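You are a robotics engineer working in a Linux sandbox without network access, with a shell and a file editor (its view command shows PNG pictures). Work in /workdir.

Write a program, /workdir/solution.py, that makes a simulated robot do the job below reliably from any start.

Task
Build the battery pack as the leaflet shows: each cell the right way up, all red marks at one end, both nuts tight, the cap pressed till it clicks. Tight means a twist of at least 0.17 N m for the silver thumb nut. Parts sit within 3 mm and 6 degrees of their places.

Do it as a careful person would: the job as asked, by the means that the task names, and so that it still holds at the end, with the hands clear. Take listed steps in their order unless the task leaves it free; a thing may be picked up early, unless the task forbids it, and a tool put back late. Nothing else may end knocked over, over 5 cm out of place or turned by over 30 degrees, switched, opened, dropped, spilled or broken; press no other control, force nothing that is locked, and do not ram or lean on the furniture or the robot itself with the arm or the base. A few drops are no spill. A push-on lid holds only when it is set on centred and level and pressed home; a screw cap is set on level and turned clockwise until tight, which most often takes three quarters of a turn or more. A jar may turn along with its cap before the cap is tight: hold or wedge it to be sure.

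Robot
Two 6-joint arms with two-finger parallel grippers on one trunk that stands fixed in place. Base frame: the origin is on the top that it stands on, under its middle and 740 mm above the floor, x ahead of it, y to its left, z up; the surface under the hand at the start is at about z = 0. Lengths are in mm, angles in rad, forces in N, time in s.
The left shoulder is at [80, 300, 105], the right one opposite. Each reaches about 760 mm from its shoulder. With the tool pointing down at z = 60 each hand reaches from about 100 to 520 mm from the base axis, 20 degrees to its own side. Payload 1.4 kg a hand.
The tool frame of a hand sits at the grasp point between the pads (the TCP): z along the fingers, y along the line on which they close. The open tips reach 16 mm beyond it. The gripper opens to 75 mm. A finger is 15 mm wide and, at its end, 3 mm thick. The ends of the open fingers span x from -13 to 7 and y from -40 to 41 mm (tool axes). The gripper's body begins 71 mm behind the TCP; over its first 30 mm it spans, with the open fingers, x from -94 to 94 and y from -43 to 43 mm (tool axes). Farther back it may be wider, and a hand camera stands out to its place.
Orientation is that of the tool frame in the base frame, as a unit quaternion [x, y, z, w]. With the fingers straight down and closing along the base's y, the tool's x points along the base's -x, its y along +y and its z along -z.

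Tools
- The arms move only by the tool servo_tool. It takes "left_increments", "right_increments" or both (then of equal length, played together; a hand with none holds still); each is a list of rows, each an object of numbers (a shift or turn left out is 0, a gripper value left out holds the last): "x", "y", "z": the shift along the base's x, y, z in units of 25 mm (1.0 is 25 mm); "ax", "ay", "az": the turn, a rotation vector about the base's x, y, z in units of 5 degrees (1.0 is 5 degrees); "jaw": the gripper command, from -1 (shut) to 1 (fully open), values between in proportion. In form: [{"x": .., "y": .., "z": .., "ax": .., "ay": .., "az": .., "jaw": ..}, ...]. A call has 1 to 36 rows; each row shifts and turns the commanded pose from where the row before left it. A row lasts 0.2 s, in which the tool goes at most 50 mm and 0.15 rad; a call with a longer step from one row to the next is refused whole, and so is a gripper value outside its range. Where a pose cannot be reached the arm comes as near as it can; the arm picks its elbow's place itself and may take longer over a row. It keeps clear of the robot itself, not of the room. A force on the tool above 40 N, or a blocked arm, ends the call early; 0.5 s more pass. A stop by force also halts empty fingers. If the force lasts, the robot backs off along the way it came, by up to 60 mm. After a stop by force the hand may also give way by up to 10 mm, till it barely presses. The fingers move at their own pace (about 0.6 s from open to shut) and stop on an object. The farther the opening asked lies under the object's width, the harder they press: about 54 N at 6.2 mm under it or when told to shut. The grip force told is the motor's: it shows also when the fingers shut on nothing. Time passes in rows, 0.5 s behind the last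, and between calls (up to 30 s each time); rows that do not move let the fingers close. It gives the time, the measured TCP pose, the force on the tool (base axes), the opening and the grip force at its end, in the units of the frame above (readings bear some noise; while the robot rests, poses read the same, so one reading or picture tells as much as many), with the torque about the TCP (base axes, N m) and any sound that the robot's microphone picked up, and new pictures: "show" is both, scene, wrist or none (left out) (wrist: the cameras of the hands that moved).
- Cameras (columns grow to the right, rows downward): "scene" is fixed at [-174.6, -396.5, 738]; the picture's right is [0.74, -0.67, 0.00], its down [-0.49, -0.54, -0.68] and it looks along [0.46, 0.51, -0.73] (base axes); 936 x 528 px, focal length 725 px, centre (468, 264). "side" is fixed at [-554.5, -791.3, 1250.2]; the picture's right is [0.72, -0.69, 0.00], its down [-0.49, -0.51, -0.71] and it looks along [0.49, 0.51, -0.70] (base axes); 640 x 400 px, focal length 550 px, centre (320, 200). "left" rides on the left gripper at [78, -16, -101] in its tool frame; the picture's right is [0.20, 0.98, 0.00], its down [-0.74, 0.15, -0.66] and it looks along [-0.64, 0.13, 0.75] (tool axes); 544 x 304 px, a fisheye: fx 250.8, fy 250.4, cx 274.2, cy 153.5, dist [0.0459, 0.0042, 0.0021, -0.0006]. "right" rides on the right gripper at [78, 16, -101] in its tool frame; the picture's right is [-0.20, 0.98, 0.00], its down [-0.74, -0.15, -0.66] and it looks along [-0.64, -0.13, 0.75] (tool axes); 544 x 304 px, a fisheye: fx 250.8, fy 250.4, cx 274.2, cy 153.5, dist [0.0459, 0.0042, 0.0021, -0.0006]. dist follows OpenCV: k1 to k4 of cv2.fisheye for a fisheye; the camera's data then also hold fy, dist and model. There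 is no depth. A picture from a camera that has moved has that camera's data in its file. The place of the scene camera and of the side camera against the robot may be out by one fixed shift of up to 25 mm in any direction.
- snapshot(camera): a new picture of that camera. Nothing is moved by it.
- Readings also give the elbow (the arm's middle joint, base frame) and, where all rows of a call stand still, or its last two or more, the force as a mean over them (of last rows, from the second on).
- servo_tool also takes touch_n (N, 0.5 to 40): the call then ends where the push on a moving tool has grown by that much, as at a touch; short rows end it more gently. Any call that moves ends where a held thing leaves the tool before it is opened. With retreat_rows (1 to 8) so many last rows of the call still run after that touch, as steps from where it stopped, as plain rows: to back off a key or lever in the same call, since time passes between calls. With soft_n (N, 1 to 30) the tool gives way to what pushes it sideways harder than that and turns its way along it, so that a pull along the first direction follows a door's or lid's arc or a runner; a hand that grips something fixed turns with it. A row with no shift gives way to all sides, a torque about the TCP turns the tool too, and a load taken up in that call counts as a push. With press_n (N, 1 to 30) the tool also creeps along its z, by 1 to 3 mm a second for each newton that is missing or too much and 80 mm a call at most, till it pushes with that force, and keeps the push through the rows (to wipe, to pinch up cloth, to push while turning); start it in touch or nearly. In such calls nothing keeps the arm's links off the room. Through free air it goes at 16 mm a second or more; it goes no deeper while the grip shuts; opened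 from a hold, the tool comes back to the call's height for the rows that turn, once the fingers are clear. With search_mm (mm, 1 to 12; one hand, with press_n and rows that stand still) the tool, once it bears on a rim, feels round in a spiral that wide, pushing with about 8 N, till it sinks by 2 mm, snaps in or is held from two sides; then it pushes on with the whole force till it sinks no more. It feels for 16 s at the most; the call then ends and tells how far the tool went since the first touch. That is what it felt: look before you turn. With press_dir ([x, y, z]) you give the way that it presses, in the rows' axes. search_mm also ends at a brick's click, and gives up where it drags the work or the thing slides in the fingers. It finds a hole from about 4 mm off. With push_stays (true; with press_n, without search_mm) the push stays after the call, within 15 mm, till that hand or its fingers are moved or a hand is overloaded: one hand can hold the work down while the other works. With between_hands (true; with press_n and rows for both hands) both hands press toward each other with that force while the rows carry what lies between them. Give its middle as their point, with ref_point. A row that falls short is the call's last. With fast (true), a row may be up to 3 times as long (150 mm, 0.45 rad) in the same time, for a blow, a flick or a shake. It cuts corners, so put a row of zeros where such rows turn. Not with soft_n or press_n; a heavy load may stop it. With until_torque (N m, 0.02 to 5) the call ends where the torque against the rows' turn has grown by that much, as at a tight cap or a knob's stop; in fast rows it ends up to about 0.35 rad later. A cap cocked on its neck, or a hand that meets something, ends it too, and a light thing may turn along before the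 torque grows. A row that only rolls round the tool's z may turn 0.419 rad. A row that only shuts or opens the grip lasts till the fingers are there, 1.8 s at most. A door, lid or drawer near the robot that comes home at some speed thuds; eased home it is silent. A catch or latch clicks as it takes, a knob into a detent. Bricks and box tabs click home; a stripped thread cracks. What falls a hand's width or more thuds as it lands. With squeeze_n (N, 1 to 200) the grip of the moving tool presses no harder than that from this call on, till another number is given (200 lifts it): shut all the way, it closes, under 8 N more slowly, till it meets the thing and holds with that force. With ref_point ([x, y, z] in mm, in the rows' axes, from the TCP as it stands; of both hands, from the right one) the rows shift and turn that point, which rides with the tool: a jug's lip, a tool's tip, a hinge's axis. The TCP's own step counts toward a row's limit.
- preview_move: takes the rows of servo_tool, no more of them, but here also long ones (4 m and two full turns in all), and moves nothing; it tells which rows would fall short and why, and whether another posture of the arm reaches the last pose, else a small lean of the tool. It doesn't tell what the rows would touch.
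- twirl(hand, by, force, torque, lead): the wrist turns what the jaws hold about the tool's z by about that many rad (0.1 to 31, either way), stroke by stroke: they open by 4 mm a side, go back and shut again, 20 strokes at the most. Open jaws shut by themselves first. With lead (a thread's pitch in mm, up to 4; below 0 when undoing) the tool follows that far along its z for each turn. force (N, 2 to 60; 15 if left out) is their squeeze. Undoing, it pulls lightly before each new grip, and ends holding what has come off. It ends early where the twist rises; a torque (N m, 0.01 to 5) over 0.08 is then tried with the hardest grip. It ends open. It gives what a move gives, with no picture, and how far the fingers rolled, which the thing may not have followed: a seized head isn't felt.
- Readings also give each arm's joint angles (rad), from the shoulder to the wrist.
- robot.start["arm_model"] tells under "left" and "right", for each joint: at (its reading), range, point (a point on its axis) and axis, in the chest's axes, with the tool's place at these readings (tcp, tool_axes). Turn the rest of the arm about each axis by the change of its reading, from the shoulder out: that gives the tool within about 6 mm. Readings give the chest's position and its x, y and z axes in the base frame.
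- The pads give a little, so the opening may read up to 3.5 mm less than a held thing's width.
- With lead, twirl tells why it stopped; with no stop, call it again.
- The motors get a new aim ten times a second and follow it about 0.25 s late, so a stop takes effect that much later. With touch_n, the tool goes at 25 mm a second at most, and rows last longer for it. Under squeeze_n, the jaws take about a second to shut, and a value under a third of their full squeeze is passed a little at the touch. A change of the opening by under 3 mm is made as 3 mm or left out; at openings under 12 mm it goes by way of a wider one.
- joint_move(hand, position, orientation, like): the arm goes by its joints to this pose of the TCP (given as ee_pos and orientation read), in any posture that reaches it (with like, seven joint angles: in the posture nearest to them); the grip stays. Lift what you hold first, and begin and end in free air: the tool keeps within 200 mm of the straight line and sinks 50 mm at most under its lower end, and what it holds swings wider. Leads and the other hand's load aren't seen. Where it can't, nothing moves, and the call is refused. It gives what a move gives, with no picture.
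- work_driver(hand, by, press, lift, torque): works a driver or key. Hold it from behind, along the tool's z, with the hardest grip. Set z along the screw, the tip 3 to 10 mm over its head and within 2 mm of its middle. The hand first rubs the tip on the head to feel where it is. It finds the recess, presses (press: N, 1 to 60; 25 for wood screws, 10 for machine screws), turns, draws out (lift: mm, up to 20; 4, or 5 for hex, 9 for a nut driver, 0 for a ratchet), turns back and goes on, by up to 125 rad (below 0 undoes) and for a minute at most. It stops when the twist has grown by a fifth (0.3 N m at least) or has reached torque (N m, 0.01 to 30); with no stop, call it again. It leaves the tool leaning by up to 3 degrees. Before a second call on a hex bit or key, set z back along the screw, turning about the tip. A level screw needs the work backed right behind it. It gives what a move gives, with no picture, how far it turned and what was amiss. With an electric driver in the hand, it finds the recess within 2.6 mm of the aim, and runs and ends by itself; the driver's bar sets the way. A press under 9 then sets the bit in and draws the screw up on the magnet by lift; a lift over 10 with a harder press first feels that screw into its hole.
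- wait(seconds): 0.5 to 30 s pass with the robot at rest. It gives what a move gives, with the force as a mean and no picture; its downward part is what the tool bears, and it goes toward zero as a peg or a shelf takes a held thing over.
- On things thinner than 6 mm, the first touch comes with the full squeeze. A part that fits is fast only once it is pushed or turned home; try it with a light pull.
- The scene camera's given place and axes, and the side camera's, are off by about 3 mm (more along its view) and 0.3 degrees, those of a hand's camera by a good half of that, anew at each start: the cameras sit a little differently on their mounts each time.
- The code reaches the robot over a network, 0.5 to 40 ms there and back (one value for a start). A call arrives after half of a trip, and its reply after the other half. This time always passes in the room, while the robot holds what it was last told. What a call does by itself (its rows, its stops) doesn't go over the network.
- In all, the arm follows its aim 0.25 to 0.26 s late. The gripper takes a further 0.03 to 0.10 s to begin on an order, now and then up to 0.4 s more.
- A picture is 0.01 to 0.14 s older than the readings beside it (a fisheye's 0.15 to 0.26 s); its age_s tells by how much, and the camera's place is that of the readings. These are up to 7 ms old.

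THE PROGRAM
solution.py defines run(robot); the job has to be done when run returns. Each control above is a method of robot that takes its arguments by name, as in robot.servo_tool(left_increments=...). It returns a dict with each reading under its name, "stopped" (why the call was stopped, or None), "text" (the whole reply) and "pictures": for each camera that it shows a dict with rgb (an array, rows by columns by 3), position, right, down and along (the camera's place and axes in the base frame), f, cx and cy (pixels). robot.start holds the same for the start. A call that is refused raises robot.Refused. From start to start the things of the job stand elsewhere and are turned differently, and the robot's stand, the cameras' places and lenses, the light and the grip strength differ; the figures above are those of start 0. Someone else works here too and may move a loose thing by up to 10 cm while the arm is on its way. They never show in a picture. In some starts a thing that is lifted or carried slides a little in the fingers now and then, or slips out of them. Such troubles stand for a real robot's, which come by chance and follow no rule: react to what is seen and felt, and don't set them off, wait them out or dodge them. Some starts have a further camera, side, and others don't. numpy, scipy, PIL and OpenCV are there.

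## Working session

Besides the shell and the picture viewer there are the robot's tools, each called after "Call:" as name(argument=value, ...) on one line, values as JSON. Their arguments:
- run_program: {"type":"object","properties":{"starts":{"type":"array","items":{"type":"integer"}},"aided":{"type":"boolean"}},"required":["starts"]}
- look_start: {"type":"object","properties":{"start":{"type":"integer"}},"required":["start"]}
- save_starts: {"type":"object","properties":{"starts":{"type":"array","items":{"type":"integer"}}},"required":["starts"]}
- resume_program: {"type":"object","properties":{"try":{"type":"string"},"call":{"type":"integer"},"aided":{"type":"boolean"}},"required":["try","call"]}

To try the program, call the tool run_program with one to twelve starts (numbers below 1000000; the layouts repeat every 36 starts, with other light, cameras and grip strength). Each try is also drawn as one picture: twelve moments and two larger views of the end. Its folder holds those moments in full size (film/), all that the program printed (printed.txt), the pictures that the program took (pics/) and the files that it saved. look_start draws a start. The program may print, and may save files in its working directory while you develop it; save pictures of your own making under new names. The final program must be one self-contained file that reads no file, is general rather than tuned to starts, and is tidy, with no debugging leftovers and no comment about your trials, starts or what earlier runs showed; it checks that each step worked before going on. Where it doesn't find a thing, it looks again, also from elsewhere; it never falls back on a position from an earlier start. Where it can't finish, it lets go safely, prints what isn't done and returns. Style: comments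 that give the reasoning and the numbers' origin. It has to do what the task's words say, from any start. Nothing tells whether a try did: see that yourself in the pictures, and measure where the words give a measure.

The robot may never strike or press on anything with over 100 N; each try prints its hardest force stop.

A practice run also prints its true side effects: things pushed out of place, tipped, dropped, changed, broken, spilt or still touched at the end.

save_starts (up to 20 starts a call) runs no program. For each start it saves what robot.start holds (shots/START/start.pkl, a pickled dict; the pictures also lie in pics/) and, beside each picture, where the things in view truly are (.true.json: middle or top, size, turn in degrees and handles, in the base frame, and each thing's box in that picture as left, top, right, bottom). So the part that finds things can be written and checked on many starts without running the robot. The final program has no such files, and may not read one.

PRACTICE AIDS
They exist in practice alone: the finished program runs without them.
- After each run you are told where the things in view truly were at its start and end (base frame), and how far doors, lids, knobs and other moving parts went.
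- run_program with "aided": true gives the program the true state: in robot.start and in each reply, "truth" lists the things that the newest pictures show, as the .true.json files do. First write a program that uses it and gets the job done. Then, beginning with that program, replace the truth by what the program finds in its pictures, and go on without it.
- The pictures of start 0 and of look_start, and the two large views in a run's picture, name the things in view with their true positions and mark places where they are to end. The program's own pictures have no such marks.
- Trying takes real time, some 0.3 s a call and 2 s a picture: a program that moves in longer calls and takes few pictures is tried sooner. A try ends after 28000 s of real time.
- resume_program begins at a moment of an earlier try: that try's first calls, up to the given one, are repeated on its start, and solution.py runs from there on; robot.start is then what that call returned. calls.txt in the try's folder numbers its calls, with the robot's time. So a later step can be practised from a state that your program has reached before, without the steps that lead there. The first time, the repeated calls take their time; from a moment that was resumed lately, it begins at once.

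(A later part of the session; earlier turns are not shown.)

View /workdir/v/a.png

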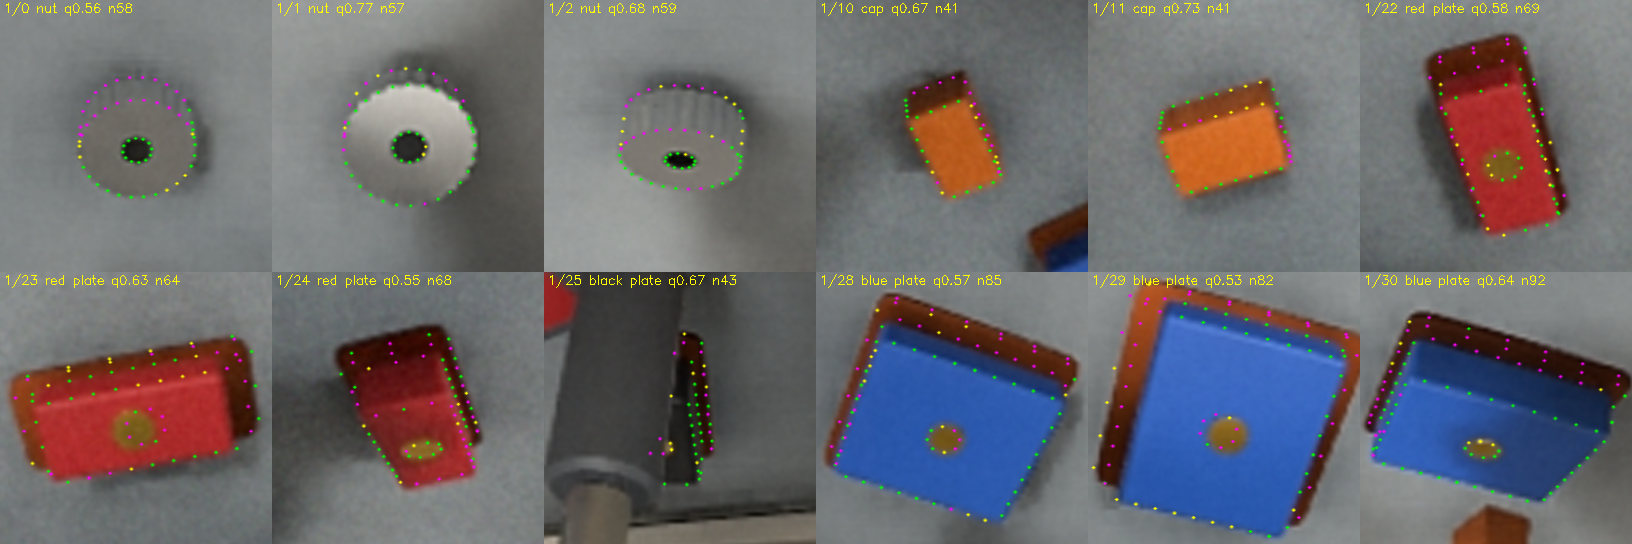

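```bash
cd /workdir; ls; wc -l src/*.py dev/*.py; cat build.py
```

```text
build.py
dev
k0.py
lay.py
mont.py
pics
runs
shots
solution.py
src
start0
v
   172 src/10_geometry.py
    81 src/20_solids.py
   147 src/30_views.py
   206 src/35_shapes.py
   122 src/40_fit.py
   149 src/45_belief.py
   252 src/50_survey.py
   214 src/60_motion.py
    62 src/70_scene.py
    18 dev/cam.py
    23 dev/draw.py
    61 dev/edge.py
    10 dev/ex.py
    36 dev/fitcase.py
    30 dev/fitkin.py
    26 dev/geo.py
    48 dev/harness.py
    72 dev/kin.py
  1420 dev/lib.py
    21 dev/ortho.py
    12 dev/plot.py
    22 dev/sf.py
    21 dev/t1.py
    17 dev/t2.py
    29 dev/t3.py
    18 dev/x1.py
  3289 total
import glob,sys,shutil
src=''.join(open(f).read().rstrip('\n')+'\n\n\n' for f in sorted(glob.glob('/workdir/src/*.py'))).rstrip('\n')+'\n'
open('/workdir/dev/lib.py','w').write(src)
if len(sys.argv)>1:
    if sys.argv[1]=='final': open('/workdir/solution.py','w').write(src)
    else: open('/workdir/solution.py','w').write(src+'\n\n'+''.join(open(f).read()+'\n' for f in sys.argv[1:]))
print(src.count('\n'),'lines')
```

```bash
cd /workdir; cat src/10_geometry.py src/20_solids.py src/30_views.py
```

```text
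import copy
import itertools

import cv2
import numpy as np
from scipy.spatial import ConvexHull
from scipy.spatial.transform import Rotation

RNG = np.random.default_rng(0)
DEG = np.pi / 180
HANDS = ("left", "right")
SIDE = {"left": 1, "right": -1}
OTHER = {"left": "right", "right": "left"}


# ------------------------------------------------------------------ poses
# A pose is a 4 x 4 matrix, in mm. A twist is a shift and a rotation vector.

def rot(vector):
    return cv2.Rodrigues(np.asarray(vector, float))[0]


def rotvec(M):
    return Rotation.from_matrix(M[:3, :3]).as_rotvec()


def pose(R=np.eye(3), p=(0, 0, 0)):
    M = np.eye(4)
    M[:3, :3], M[:3, 3] = R, p
    return M


def shift(x=0, y=0, z=0):
    return pose(p=(x, y, z))


def turn(x=0, y=0, z=0):
    return pose(rot((x, y, z)))


def inv(M):
    return pose(M[:3, :3].T, -M[:3, :3].T @ M[:3, 3])


def carry(M, points):
    return np.asarray(points) @ M[:3, :3].T + M[:3, 3]


def exp(twist):
    return pose(rot(twist[3:]), twist[:3])


def log(M):
    return np.r_[M[:3, 3], rotvec(M)]


def skew(v):
    return np.array([[0, -v[2], v[1]], [v[2], 0, -v[0]], [-v[1], v[0], 0]])


def adjoint(M):
    """Takes a small twist in the axes of M to those that M is given in."""
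    A = np.zeros((6, 6))
    A[:3, :3] = A[3:, 3:] = M[:3, :3]
    A[:3, 3:] = skew(M[:3, 3]) @ M[:3, :3]
    return A


def spread(*sigmas):
    """A twist's covariance from its scatter in mm and degrees."""
    return np.diag((np.array(sigmas) * (1, 1, 1, DEG, DEG, DEG)) ** 2)


def blend(A, B, t):
    return pose(rot(t * rotvec(B @ inv(A))) @ A[:3, :3], A[:3, 3] + t * (B[:3, 3] - A[:3, 3]))


def unit(v):
    return v / (np.linalg.norm(v, axis=-1, keepdims=True) + 1e-12)


def heading(M):
    return np.arctan2(M[1, 0], M[0, 0])


def tilt(M):
    return np.arccos(np.clip(M[2, 2], -1, 1))


def grid(*axes):
    return np.stack(np.meshgrid(*axes, indexing="ij"), -1).reshape(-1, len(axes)).astype(float)


# -------------------------------------------------------------- kinematics
# Link lengths and joint ranges are those of robot.start["arm_model"]. The
# joints are base, shoulder, elbow, wrist pitch, wrist yaw and roll.

Q_LOW = np.array([-2.5, -1.536, -1.536, -1.536, -1.536, -2.06])
Q_HIGH = np.array([2.5, 2.06, 1.483, 1.536, 1.536, 2.06])
JOINT_AXIS = (2, 1, 1, 1, 2, 0)
LINK_SHIFT = ((0, 0, 0), (20, 0, 0), (0, 0, 264), (245, 0, 60), (74, 0, 0), (0, 0, 0))
TOOL = pose(rot((0, np.pi / 2, 0)), (166.3, 0, -44))
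DOWN = turn(y=np.pi)


def arm_base(hand):
    return np.array([60, 300 * SIDE[hand], 105.0])


def link_poses(q, hand):
    """The six links' poses and, last, the tool's."""
    M, out = pose(p=arm_base(hand)), []
    for angle, axis, step in zip(q, JOINT_AXIS, LINK_SHIFT):
        M = M @ pose(rot(np.eye(3)[axis] * angle), step)
        out.append(M)
    return out + [M @ TOOL]


def fk(q, hand):
    return link_poses(q, hand)[-1]


def ik(M, hand):
    """Joints for one tool pose or a stack of them, elbow up; NaN out of reach."""
    R = M[..., :3, :3]
    wrist = M[..., :3, 3] - R @ np.array([44, 0, 166.3]) - arm_base(hand)
    base = np.arctan2(wrist[..., 1], wrist[..., 0])
    c, s = np.cos(base), np.sin(base)
    ahead = c * R[..., 0, 2] + s * R[..., 1, 2]
    yaw = np.arcsin(np.clip(c * R[..., 1, 2] - s * R[..., 0, 2], -1, 1))
    pitch = (np.arctan2(-R[..., 2, 2], ahead) + np.pi / 2) % (2 * np.pi) - np.pi / 2
    u = np.hypot(wrist[..., 0], wrist[..., 1]) - 20 - 74 * np.cos(pitch)
    v = wrist[..., 2] + 74 * np.sin(pitch)
    upper, fore = 264, np.hypot(245, 60)
    cosine = (u * u + v * v - upper ** 2 - fore ** 2) / (2 * upper * fore)
    bend = np.arccos(np.where(np.abs(cosine) < 0.985, cosine, np.nan))
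    shoulder = np.arctan2(u, v) - np.arctan2(fore * np.sin(bend), upper + fore * np.cos(bend))
    elbow = bend - np.arctan2(245, 60)
    up = np.stack([c * np.sin(pitch), s * np.sin(pitch), np.cos(pitch)], -1)
    roll = np.arctan2((up * R[..., :, 1]).sum(-1), -(up * R[..., :, 0]).sum(-1))
    return np.stack([base, shoulder, elbow, pitch - shoulder - elbow, yaw, roll], -1)


def joint_room(q):
    """How far the nearest joint stop is, in rad; negative if there is no such posture."""
    return np.nan_to_num(np.minimum(q - Q_LOW, Q_HIGH - q).min(-1), nan=-1)


def joint_twists(q, hand):
    """The twist of the tool, in its own axes, for a unit turn of each joint."""
    *links, tool = link_poses(q, hand)
    return np.stack([adjoint(inv(tool) @ L)[:, 3 + axis] for L, axis in zip(links, JOINT_AXIS)], 1)


# Rough centres of mass (mm, link axes) and masses (kg): they only give the sag its shape.
LINK_MASSES = ((1, (0, 0, 132), 1.2), (2, (120, 0, 50), 1.0), (3, (55, 0, 30), 0.45),
               (4, (10, 0, 0), 0.4), (5, (85, 0, -10), 0.7))


def gravity_torques(q, hand):
    links, torque = link_poses(q, hand), np.zeros(6)
    for k, centre, mass in LINK_MASSES:
        at = carry(links[k], centre)
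        for j in range(1, k + 1):
            arm, axis = at - links[j][:3, 3], links[j][:3, JOINT_AXIS[j]]
            torque[j] += 0.00981 * mass * (arm[0] * axis[1] - arm[1] * axis[0])
    return torque


def read_pose(reply, hand):
    return pose(Rotation.from_quat(reply[hand + "_orientation"]).as_matrix(), reply[hand + "_ee_pos"])

# ------------------------------------------------------------------ solids

class Solid:
    """A convex body: it blocks sight lines and is kept clear of."""

    def __init__(self, corners):
        self.corners = np.asarray(corners, float)
        self.planes = np.unique(ConvexHull(self.corners).equations.round(6), axis=0)
        self.centre = (self.corners.min(0) + self.corners.max(0)) / 2
        self.radius = np.linalg.norm(self.corners - self.centre, axis=1).max()

    def distance(self, points):
        """Negative inside; outside, a lower bound on the distance."""
        return (points @ self.planes[:, :3].T + self.planes[:, 3]).max(-1)

    def blocks(self, eye, points, grow=0.0):
        a = self.planes[:, :3] @ eye + self.planes[:, 3] - grow
        b = points @ self.planes[:, :3].T + self.planes[:, 3] - grow
        t = a / np.where(np.abs(a - b) < 1e-9, 1e-9, a - b)
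        enter = np.where((a > 0) & (b <= 0), t, 0).max(1)
        leave = np.where((a <= 0) & (b > 0), t, 1).min(1)
        return (enter < leave) & ~((a > 0) & (b > 0)).any(1)

    def skin(self, step):
        """Points all over the surface, about a step apart."""
        out = []
        for a, b, c in self.corners[ConvexHull(self.corners).simplices]:
            n = int(max(np.linalg.norm(b - a), np.linalg.norm(c - a), np.linalg.norm(c - b)) / step) + 1
            w = grid(range(n + 1), range(n + 1)) / n
            w = w[w.sum(1) < 1.001]
            out.append(a + w[:, :1] * (b - a) + w[:, 1:] * (c - a))
        out = np.concatenate(out)
        return out[np.unique(np.round(out / (0.8 * step)), axis=0, return_index=True)[1]]


def cuboid(xs, ys, zs):
    return Solid(grid(xs, ys, zs))


def prism(x, y, r, zs, sides=10):
    angles = np.arange(sides) * 2 * np.pi / sides
    return Solid([(x + r * np.cos(a), y + r * np.sin(a), z) for a in angles for z in zs])


def hidden(eye, points, bodies, grow=0.0):
    """Which points the bodies, pairs of a pose and a solid, hide from the eye."""
    out = np.zeros(len(points), bool)
    rays = points - eye
    for M, solid in bodies:
        to = carry(M, solid.centre) - eye
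        along = np.clip(rays @ to / (rays * rays).sum(1), 0, 1)
        near = ~out & (np.linalg.norm(along[:, None] * rays - to, axis=1) < solid.radius + grow + 1)
        if near.any():
            back = inv(M)
            out[near] = solid.blocks(carry(back, eye), carry(back, points[near]), grow)
    return out


# Cuts through a finger as the cameras show it: z, least x, greatest x and thickness, in tool axes.
TIP = 16
FINGER_CUTS = ((TIP, -9, 6, 3), (0, -22, 6, 6), (-20, -42, 4, 13), (-40, -72, 2, 25), (-58, -94, 0, 28))
FINGERS = [(side, Solid([(x, side * y, z) for z, *xs, thick in cuts for x in xs for y in (0, thick)]))
           for side in (1, -1) for cuts in zip(FINGER_CUTS, FINGER_CUTS[1:])]
HAND_BODY = [cuboid((-90, -3), (-45, 45), (-110, -60)), prism(-44, 0, 32, (-175, -110)),
             cuboid((-20, 75), (-22, 22), (-126, -98))]
CAMERA_BOX = {hand: cuboid((66, 104), np.array([-22, 22]) - 16 * SIDE[hand], (-126, -82)) for hand in HANDS}
# Boxes round the links, by link number and in link axes.
ARM_BODY = ((0, cuboid((-45, 60), (-50, 50), (-105, 40))), (1, cuboid((-36, 36), (-42, 42), (-30, 300))),
            (2, cuboid((-35, 275), (-36, 36), (-30, 92))), (3, cuboid((-30, 105), (-40, 40), (-35, 75))))


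def hand_solids(hand, width, camera=True):
    """Poses in tool axes and solids of a gripper opened to this width."""
    body = HAND_BODY + [CAMERA_BOX[hand]] if camera else HAND_BODY[:2]
    return [(shift(y=side * width / 2), s) for side, s in FINGERS] + [(np.eye(4), s) for s in body]


def arm_solids(q, hand, width, camera=True):
    links = link_poses(q, hand)
    return ([(links[k], s) for k, s in ARM_BODY]
            + [(links[-1] @ M, s) for M, s in hand_solids(hand, width, camera)])
# ---------------------------------------------------------------- pictures

def ramp(x, zero, one):
    return np.clip((x - zero) / (one - zero), 0, 1)


def hues(low, high, saturation):
    """How far a colour lies in a band of hues (degrees) and is strong enough."""
    def grade(h, s, v):
        off = np.abs((h - (low + high) / 2 + 180) % 360 - 180) - (high - low) / 2
        return ramp(off, 6, 0) * ramp(s, saturation - 0.2, saturation) * ramp(s * v, 0.06, 0.14)
    return grade


def greys(low, high):
    def grade(h, s, v):
        return ramp(s * v, 0.22 + 0.1 * v, 0.1 + 0.1 * v) * ramp(v, low - 0.2, low) * ramp(v, high + 0.2, high)
    return grade


# Graded 0 to 1 from hue, saturation and value, with the bare table at value 1. The bands are wide,
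# as the cameras differ and a bright one washes the colours out.
COLOURS = {
    "any": lambda h, s, v: np.ones_like(v),
    "red": hues(-18, 7, 0.45), "orange": hues(12, 34, 0.62), "brass": hues(25, 60, 0.55),
    "yellow": hues(43, 62, 0.72), "green": hues(115, 155, 0.35), "teal": hues(165, 195, 0.42),
    "blue": hues(208, 238, 0.42), "wood": hues(26, 46, 0.32),
    "black": greys(0, 0.5), "dark": greys(0, 0.9), "pale": greys(0.55, 9), "white": greys(1.2, 9),
    "table": lambda h, s, v: ramp(s, 0.2, 0.12) * ramp(v, 0.62, 0.72) * ramp(v, 1.35, 1.25),
    "light": lambda h, s, v: v * (1 - s),
}
COLOUR_NAMES = list(COLOURS)


def sample(image, uv, method=cv2.INTER_LINEAR):
    flat = np.nan_to_num(uv).astype(np.float32).reshape(-1, 2)
    count = len(flat)
    flat = np.pad(flat, ((0, -count % 1024), (0, 0))).reshape(-1, 1024, 2)
    out = cv2.remap(image, flat, None, method, borderMode=cv2.BORDER_REPLICATE)
    return out.reshape((-1,) + image.shape[2:])[:count].reshape(uv.shape[:-1] + image.shape[2:])


def read_joints(reply, hand):
    """The joint readings are rounded and the pose is noisy; together they are better than either."""
    raw, side = reply[hand + "_joint angles"], SIDE[hand]
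    q = np.array([-side * raw[0], raw[1], raw[3] - np.pi / 2, raw[4], side * (raw[5] - np.pi / 2), -side * raw[6]])
    J = joint_twists(q, hand)[:3]
    miss = carry(inv(fk(q, hand)), reply[hand + "_ee_pos"])
    return q + J.T @ np.linalg.solve(J @ J.T + np.eye(3) * (0.25 / (0.04 * DEG)) ** 2, miss)


def camera_mount(reply, hand):
    picture = reply["pictures"][hand]
    u, _, vt = np.linalg.svd(np.array([picture[k] for k in ("right", "down", "along")]).T)
    return inv(read_pose(reply, hand)) @ pose(u @ vt, picture["position"])


class View:
    """A picture of a hand's fisheye camera, with the readings that go with it."""

    def __init__(self, reply, hand):
        picture = reply["pictures"][hand]
        self.hand, self.rgb = hand, np.ascontiguousarray(picture["rgb"])
        self.focal = np.array([picture["f"], picture["fy"]])
        self.centre = np.array([picture["cx"], picture["cy"]])
        self.dist = np.asarray(picture["dist"])
        self.size = np.array(self.rgb.shape[1::-1])
        self.joints = {h: read_joints(reply, h) for h in HANDS}
        self.widths = {h: reply[h + "_gripper_width"] for h in HANDS}
        self.camera = self.robot = self.white = None
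        self.maps = {}

    def radius(self, angle):
        a, k = angle * angle, self.dist
        return angle * (1 + a * (k[0] + a * (k[1] + a * (k[2] + a * k[3]))))

    def pixels(self, local):
        r = np.hypot(local[..., 0], local[..., 1]) + 1e-9
        return self.centre + self.focal * local[..., :2] * (self.radius(np.arctan2(r, local[..., 2])) / r)[..., None]

    def project(self, points):
        return self.pixels(carry(inv(self.camera), points))

    def rays(self, uv):
        """Unit sight lines in the camera's axes."""
        xy = (uv - self.centre) / self.focal
        r = np.linalg.norm(xy, axis=-1) + 1e-9
        table = np.linspace(0, 1.5, 300)
        angle = np.interp(r, self.radius(table), table)
        return np.concatenate([xy * (np.sin(angle) / r)[..., None], np.cos(angle)[..., None]], -1)

    def ground(self, uv, z=0.0):
        """Where sight lines meet a level plane; far off for those that do not."""
        rays, eye = self.rays(uv) @ self.camera[:3, :3].T, self.camera[:3, 3]
        return eye + rays * ((eye[2] - z) / np.maximum(-rays[..., 2:], 0.02))

    def inside(self, uv, border=3):
        """The lens leaves the picture's corners black, beyond 66 degrees."""
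        return (((uv > border) & (uv < self.size - 1 - border)).all(-1)
                & (np.linalg.norm((uv - self.centre) / self.focal, axis=-1) < 1.15))

    def cached(self, key, make):
        if key not in self.maps:
            self.maps[key] = make()
        return self.maps[key]

    def free(self):
        """Per pixel, 1 where the robot does not stand in the picture."""
        def make():
            w, h = self.size // 4
            uv = grid(np.arange(h) * 4 + 1.5, np.arange(w) * 4 + 1.5)[:, ::-1]
            far = carry(self.camera, 900 * self.rays(uv))
            clear = self.inside(uv, 0) & ~hidden(self.camera[:3, 3], far, self.robot, 2.5)
            return cv2.resize(clear.reshape(h, w).astype(np.float32), tuple(self.size))
        return self.cached("free", make)

    def dazzled(self):
        """Whether the camera is so bright that the table and white things look alike."""
        return self.white.max() > 215

    def balanced(self):
        """Colours scaled so that the bare table reads 1, 1, 1."""
        return self.cached("balanced", lambda: self.rgb.astype(np.float32) / self.white.astype(np.float32))

    def linear(self):
        """Blur mixes light, so edges lie in their true places once the gamma of 2.2 is undone."""
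        return self.cached("linear", lambda: self.balanced() ** 2.2)

    def hsv(self):
        return self.cached("hsv", lambda: cv2.split(
            cv2.cvtColor(cv2.GaussianBlur(self.balanced(), (0, 0), 0.6), cv2.COLOR_RGB2HSV)))

    def colour(self, name):
        return self.cached(name, lambda: COLOURS[name](*self.hsv()).astype(np.float32))


def table_colour(views):
    """The commonest greyish colour on the table in front of the robot."""
    found = []
    for view in views:
        points = np.c_[grid(np.arange(100, 460, 8), np.arange(-450, 600, 8)), np.zeros(45 * 132)]
        uv = view.project(points)
        found.append(sample(view.rgb, uv[view.inside(uv) & (sample(view.free(), uv) > 0.99)]))
    found = np.concatenate(found).astype(float)
    found = found[(found.min(1) > 0.72 * found.max(1)) & (found.min(1) > 45)]
    level = np.median(found.mean(1))
    return np.median(found[np.abs(found.mean(1) / level - 1) < 0.15], axis=0)
```

```bash
cd /workdir; cat src/35_shapes.py src/40_fit.py
```

```text
# ------------------------------------------------------------------ shapes

EX, EY, EZ = np.eye(3)
FLAT = np.zeros(3)


class Shape:
    """A part as the edges that a camera can see of it, and as solids.

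    An edge sample has a place, a tangent, the way into its own face, that face's normal and the
    normal of the face beyond it, the colours on its two sides and which side is lighter (if known).
    """

    def __init__(self):
        self.samples, self.tubes, self.solids, self.raised = [], [], [], []

    def edge(self, at, tangent, inward, normal, beyond, colour, outside="any", lighter=0, crease=True,
             window=(0, 0, 0, 0)):
        self.samples.append(np.r_[at, tangent, inward, normal, beyond, COLOUR_NAMES.index(colour),
                                  COLOUR_NAMES.index(outside), lighter, crease, window])

    def line(self, a, b, step, trim, *rest, **more):
        a, b = np.asarray(a, float), np.asarray(b, float)
        length = np.linalg.norm(b - a)
        count = max(2, int((length - 2 * trim) / step) + 1)
        for t in np.linspace(trim, length - trim, count) if length > 2 * trim + 1 else ():
            self.edge(a + t * unit(b - a), unit(b - a), *rest, **more)

    def box(self, xs, ys, zs, colour, step=7, trim=2.0, lighter=0, raised=False):
        solid = cuboid(xs, ys, zs)
        (self.raised if raised else self.solids).append(solid)
        ends, axes = np.array([xs, ys, zs], float), np.eye(3)
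        for face, other, run in itertools.permutations(range(3)):
            for i, j in itertools.product((0, 1), repeat=2):
                a, b = np.zeros(3), np.zeros(3)
                a[face] = b[face] = ends[face, i]
                a[other] = b[other] = ends[other, j]
                a[run], b[run] = ends[run]
                beyond = axes[other] * (2 * j - 1)
                self.line(a, b, step, trim, -beyond, axes[face] * (2 * i - 1), beyond, colour,
                          lighter=lighter, crease=face == 2)

    def patch(self, xs, ys, z, colour, outside, step=4, lighter=0):
        for x, sign in zip(xs, (1, -1)):
            self.line((x, ys[0], z), (x, ys[1], z), step, 2, sign * EX, EZ, FLAT, colour, outside, lighter)
        for y, sign in zip(ys, (1, -1)):
            self.line((xs[0], y, z), (xs[1], y, z), step, 2, sign * EY, EZ, FLAT, colour, outside, lighter)

    @staticmethod
    def ring(x, y, z, r, count):
        for angle in (np.arange(count) + 0.5) * 2 * np.pi / count:
            out = np.array([np.cos(angle), np.sin(angle), 0])
            yield np.array([x, y, z]) + r * out, np.cross(EZ, out), out

    def spot(self, x, y, z, r, colour, outside, count=8, lighter=0, up=1):
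        for at, tangent, out in self.ring(x, y, z, r, count):
            self.edge(at, tangent, -out, up * EZ, FLAT, colour, outside, lighter)

    def bore(self, x, y, zs, r, colour, count=12, lighter=1):
        """A hole right through: the near rim and, through it, the far wall's end."""
        for near, far, up in ((zs[1], zs[0], EZ), (zs[0], zs[1], -EZ)):
            for at, tangent, out in self.ring(x, y, near, r, count):
                self.edge(at, tangent, out, up, -out, colour, lighter=lighter, crease=False)
                self.edge(at + (far - near) * EZ, tangent, up, -out, -up, colour, lighter=lighter,
                          crease=False, window=(x, y, near, r - 0.7))

    def cylinder(self, x, y, zs, r, colour, count=16, ends=(True, True), step=6, lighter=0, raised=False):
        (self.raised if raised else self.solids).append(prism(x, y, r, zs))
        self.tubes += [(x, y, z, r, COLOUR_NAMES.index(colour), lighter)
                       for z in np.linspace(zs[0] + 2, zs[1] - 2, max(2, int((zs[1] - zs[0]) / step)))]
        for z, up, shown in zip(zs, (-EZ, EZ), ends):
            for at, tangent, out in self.ring(x, y, z, r, count) if shown else ():
                self.edge(at, tangent, -out, up, out, colour, lighter=lighter)
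                self.edge(at, tangent, -up, out, up, colour, lighter=lighter, crease=False)

    def done(self):
        self.samples, self.tubes = np.array(self.samples), np.array(self.tubes).reshape(-1, 6)
        self.solids += self.raised
        self.skin = np.concatenate([s.skin(4) for s in self.solids])
        self.corners = np.concatenate([s.corners for s in self.solids])
        return self

    def facing(self, eye):
        """The samples that face an eye given in the part's axes, with the cylinders' outlines."""
        s = self.samples.copy()
        sight = unit(eye - s[:, :3])
        crease = (sight * s[:, 12:15]).sum(1) > 0.03
        keep = ((sight * s[:, 9:12]).sum(1) > 0.03) & (~crease | (s[:, 18] > 0))
        s[crease, 16], s[crease, 17] = s[crease, 15], 0
        through = s[:, :2] + sight[:, :2] * ((s[:, 21] - s[:, 2]) / (sight[:, 2] + 1e-9))[:, None]
        keep &= (s[:, 22] == 0) | (np.linalg.norm(through - s[:, 19:21], axis=1) < s[:, 22])
        out, t = [s[keep]], self.tubes
        to = np.c_[eye[:2] - t[:, :2], np.zeros(len(t))]
        lean = (t[:, 3] / np.linalg.norm(to, axis=1))[:, None]
        for side in (1, -1):
            radial = unit(to) * lean + side * np.cross(EZ, unit(to)) * np.sqrt(np.abs(1 - lean ** 2))
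            rows = np.zeros((len(t), s.shape[1]))
            rows[:, :3], rows[:, 5], rows[:, 6:9] = t[:, :3] + t[:, 3:4] * radial, 1, -radial
            rows[:, 15], rows[:, 17] = t[:, 4], t[:, 5]
            out.append(rows[lean[:, 0] < 0.6])
        s = np.concatenate(out)
        lifted = s[:, :3] + 1.5 * unit(eye - s[:, :3])
        return s[~hidden(eye, lifted, [(np.eye(4), solid) for solid in self.raised], -0.6)]


# The sizes below were measured in the hand cameras' pictures. A part's origin is the middle of its
# underside (a cell's: its middle, with the red end up) and the red marks lie toward -x.
LONG, WIDE = (-70, 70), (-29, 29)
CELL_HOLES = [(x, y) for x in (-36, -12, 12, 36) for y in (-12, 12)]
STUDS = (-60, 60)
CASE_TOP, SLEEVE_TOP, STUD_TOP, SLOT_Y = 30, 62, 103, 25.4
CELL_RADIUS, CELL_HALF = 9, 32.5


def red_marks(shape, z, outside):
    for ys in ((13.5, 23.5), (-23.5, -13.5)):
        shape.patch((-68, -52), ys, z, "red", outside, step=3)


def case_shape():
    s = Shape()
    s.box(LONG, WIDE, (0, CASE_TOP), "dark", trim=6)
    red_marks(s, CASE_TOP, "dark")
    for x, y in CELL_HOLES:
        for at, tangent, out in s.ring(x, y, CASE_TOP, 9.5, 12):
            s.edge(at, tangent, out, EZ, FLAT, "dark", lighter=1)
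    for x in STUDS:
        s.cylinder(x, 0, (CASE_TOP, SLEEVE_TOP), 5.5, "dark", ends=(False, False), raised=True)
        s.cylinder(x, 0, (SLEEVE_TOP, STUD_TOP), 3, "any", count=8, ends=(False, True), raised=True)
    return s.done()


def cell_shape():
    s = Shape()
    s.cylinder(0, 0, (-CELL_HALF, 20.5), CELL_RADIUS, "teal", ends=(True, False), step=4)
    s.cylinder(0, 0, (20.5, CELL_HALF), CELL_RADIUS, "red", ends=(False, True), step=3)
    for at, tangent, out in s.ring(0, 0, 20.5, CELL_RADIUS, 16):
        s.edge(at, tangent, EZ, out, FLAT, "red", "teal")
    return s.done()


def panel_shape():
    s = Shape()
    s.box((-45, 45), (-1, 1), (0, 50), "yellow", step=4)
    return s.done()


def frame_shape():
    s = Shape()
    s.box(LONG, WIDE, (0, 6), "pale", trim=6, lighter=1)
    for x, y in CELL_HOLES:
        s.bore(x, y, (0, 6), 9.5, "pale")
    for x in STUDS:
        s.bore(x, 0, (0, 6), 3.3, "pale", count=10)
    s.solids.append(cuboid((-49, 49), (-25, 25), (6, 10)))
    return s.done()


def board_shape():
    s = Shape()
    s.box(LONG, WIDE, (0, 3), "green", step=5, trim=5)
    red_marks(s, 3, "green")
    for x in STUDS:
        s.bore(x, 0, (0, 3), 3.3, "green", count=10, lighter=0)
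    for x in (-30, -18, -6, 6):
        s.patch((x - 4, x + 4), (5.5, 15.5), 4.5, "dark", "green")
    s.patch((24.5, 36.5), (-2.5, 9.5), 4.5, "dark", "green")
    return s.done()


def cover_shape():
    s = Shape()
    s.box(LONG, WIDE, (0, 9), "dark", step=5, trim=6)
    red_marks(s, 9, "dark")
    for x in STUDS:
        s.spot(x, 0, 9, 3.2, "dark", "dark", count=10, lighter=-1)
    s.box((-20, -4), (-4, 4), (9, 17), "brass", step=3, raised=True)
    return s.done()


def plate_shape(colour, half):
    s = Shape()
    s.box((-half, half), (-22.5, 22.5), (0, 2), "orange", trim=3)
    s.box((-half + 2, half - 2), (-19, 19), (2, 11.5), colour, step=4, trim=3, raised=True)
    s.spot(0, 0, 12, 3.5, "brass", colour)
    return s.done()


def nut_shape():
    s = Shape()
    s.cylinder(0, 0, (0, 10), 12, "pale", count=28, step=3)
    for z, up in ((0, -1), (10, 1)):
        s.spot(0, 0, z, 3, "any", "pale", count=12, lighter=-1, up=up)
    return s.done()


def cap_shape():
    s = Shape()
    s.box((-10.5, 10.5), (-6.5, 6.5), (0, 12), "orange", step=2.5)
    return s.done()


SHAPES = {"case": case_shape(), "cell": cell_shape(), "panel": panel_shape(), "frame": frame_shape(),
          "board": board_shape(), "cover": cover_shape(), "red plate": plate_shape("red", 10),
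          "black plate": plate_shape("dark", 10), "blue plate": plate_shape("blue", 22),
          "nut": nut_shape(), "cap": cap_shape()}
# ------------------------------------------------------ fitting to pictures

STEP = 0.5          # px between the samples of a profile across an edge
GREY_IDS = [COLOUR_NAMES.index(name) for name in ("any", "dark", "pale")]


class Trace:
    """A shape's visible edges in one view, each with the picture's edges that lie across it."""

    def __init__(self, view, shape, M, blockers):
        eye = view.camera[:3, 3]
        s = shape.facing(carry(inv(M), eye))
        self.view, self.possible = view, len(s)
        at = carry(M, s[:, :3])
        keep = view.inside(view.project(at)) & (carry(inv(view.camera), at)[:, 2] > 10)
        s, at = s[keep], at[keep]
        at = at + 2 * unit(eye - at)
        self.s = s[~hidden(eye, at, view.robot, 1.5) & ~hidden(eye, at, blockers, 0.3)]

    def lay(self, M):
        """Pixel, inward normal and the change across the edge for a twist of the part."""
        at, local = self.s[:, :3], inv(self.view.camera) @ M
        self.uv = self.view.pixels(carry(local, at))
        moves = np.stack([self.view.pixels(carry(local, at + 0.01 * e)) - self.uv for e in np.eye(3)], -1) / 0.01
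        self.tangent = unit(np.einsum("nij,nj->ni", moves, self.s[:, 3:6]))
        normal = self.tangent[:, ::-1] * (-1, 1)
        across = np.einsum("ni,nij->nj", normal, moves)
        sign = np.sign((across * self.s[:, 6:9]).sum(1))[:, None]
        self.normal, across = normal * sign, across * sign
        self.J = np.c_[across, np.cross(at, across)]

    def scan(self, reach):
        """Offsets across each edge, and there the merit and exact place of any edge in the picture."""
        offsets = np.arange(-reach - 2, reach + 2.01, STEP)
        uv = self.uv[:, None] + offsets[:, None] * self.normal[:, None]
        light = sum(sample(self.view.linear(), uv + t * self.tangent[:, None]) for t in (-1, 0, 1)) / 3

        def part(a, k):
            return a[:, 4 + k:a.shape[1] - 4 + k]

        slope = np.linalg.norm(part(light, 2) + part(light, 1) - part(light, -1) - part(light, -2), axis=2)
        contrast = part(light, 3) ** 0.4545 - part(light, -3) ** 0.4545
        merit = ramp(np.linalg.norm(contrast, axis=2), 0.06, 0.22)
        lighter = self.s[:, 17:18]
        merit *= (lighter == 0) | (lighter * contrast[..., 2] > 0)
        inner, outer = self.s[:, 15].astype(int), self.s[:, 16].astype(int)
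        for k in set(inner) | set(outer):
            rows = (inner == k) | (outer == k)
            grade = sample(self.view.colour(COLOUR_NAMES[k]), uv[rows])
            within, without = part(grade, 4), part(grade, -4)
            own, beyond = (inner[rows] == k)[:, None], (outer[rows] == k)[:, None]
            # A coloured face must end at its outline; of a grey one that cannot be told.
            ends = own & (outer[rows] == 0)[:, None] & (k not in GREY_IDS)
            merit[rows] *= (np.where(own, np.minimum(1, 1.5 * within), 1)
                            * np.where(beyond, np.minimum(1, 0.2 + 1.5 * without), 1)
                            * np.where(ends, 1 - 0.8 * without, 1))
        before, after = np.roll(slope, 1, 1), np.roll(slope, -1, 1)
        peak = (slope >= before) & (slope > after)
        peak[:, [0, -1]] = False
        exact = offsets[4:-4] + STEP * np.clip(0.5 * (before - after) / (before - 2 * slope + after - 1e-9), -1, 1)
        return merit * peak, exact


class Fit:
    """A part's pose as pictures show it, near a guess whose twist has the covariance `prior`."""

    def __init__(self, views, shape, guess, prior, blockers=(), blur=1.0):
        self.pose, self.information = guess, np.zeros((6, 6))
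        self.quality = self.count = self.shown = 0
        self.traces = [t for t in (Trace(v, shape, guess, blockers) for v in views) if len(t.s) >= 6]
        if not self.traces:
            return
        spread = prior
        for _ in range(2):
            spread = self.search(spread, guess, prior)
        self.traces = [t for t in (Trace(v, shape, self.pose, blockers) for v in views) if len(t.s) >= 6]
        for width in (1.5, 0.9) if self.traces else ():
            self.polish(guess, prior, width * blur)

    def lay(self):
        for trace in self.traces:
            trace.lay(self.pose)
        return np.concatenate([trace.J for trace in self.traces])

    def search(self, spread, guess, prior):
        """Draws twists at random, keeps those that put the most edges on edges, and narrows in."""
        J = self.lay()
        reach = int(np.clip(3 * np.sqrt(np.mean((J @ spread * J).sum(1))), 4, 26))
        peaks = np.concatenate([t.scan(reach)[0] for t in self.traces]).astype(np.float32)
        rows = RNG.permutation(len(J))[:260]
        J, peaks, start = J[rows], peaks[rows], log(inv(guess) @ self.pose)
        mean, cov, penalty = np.zeros(6), spread, np.linalg.inv(prior)
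        for _ in range(5):
            width = max(0.8, 0.3 * np.sqrt(np.mean((J @ cov * J).sum(1))))
            soft = cv2.GaussianBlur(peaks, (0, 0), width / STEP, sigmaY=0.01) * (width / STEP * 2.5)
            soft = np.pad(np.minimum(soft, 1), ((0, 0), (1, 1)))
            twists = mean + RNG.standard_normal((500, 6)) @ np.linalg.cholesky(cov + 1e-12 * np.eye(6)).T
            twists[0] = mean
            index = np.clip(np.rint((twists @ J.T + reach) / STEP).astype(int) + 1, 0, soft.shape[1] - 1)
            total = twists + start
            score = soft[np.arange(len(J)), index].mean(1) - 0.004 * (total @ penalty * total).sum(1)
            best = twists[np.argsort(-score)[:25]]
            mean, cov = best[:12].mean(0), 0.8 * np.cov(best.T) + 0.2 * cov
        self.pose = self.pose @ exp(mean)
        return 0.85 * cov + 0.15 * spread

    def polish(self, guess, prior, width):
        J = self.lay()
        merit, exact = (np.concatenate(a) for a in zip(*(t.scan(4) for t in self.traces)))
        pick = np.arange(len(J)), (merit * np.exp(-0.5 * (exact / (1.5 * width)) ** 2)).argmax(1)
        merit, offset = merit[pick], exact[pick]
        start, twist, penalty = log(inv(guess) @ self.pose), np.zeros(6), np.linalg.inv(prior)
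        for _ in range(5):
            miss = offset - J @ twist
            weight = merit / (1 + (2 * miss / width) ** 2)
            # Neighbouring samples err alike, so each counts as if it were good to a pixel only.
            self.information = (J.T * weight) @ J
            twist = np.linalg.solve(self.information + penalty, (J.T * weight) @ offset - penalty @ start)
        self.pose = self.pose @ exp(twist)
        self.offset, self.weight = offset - J @ twist, weight
        self.count, self.shown = len(J), len(J) / sum(t.possible for t in self.traces)
        self.quality = float(np.mean(merit * (np.abs(self.offset) < 1.2 * width)))
```

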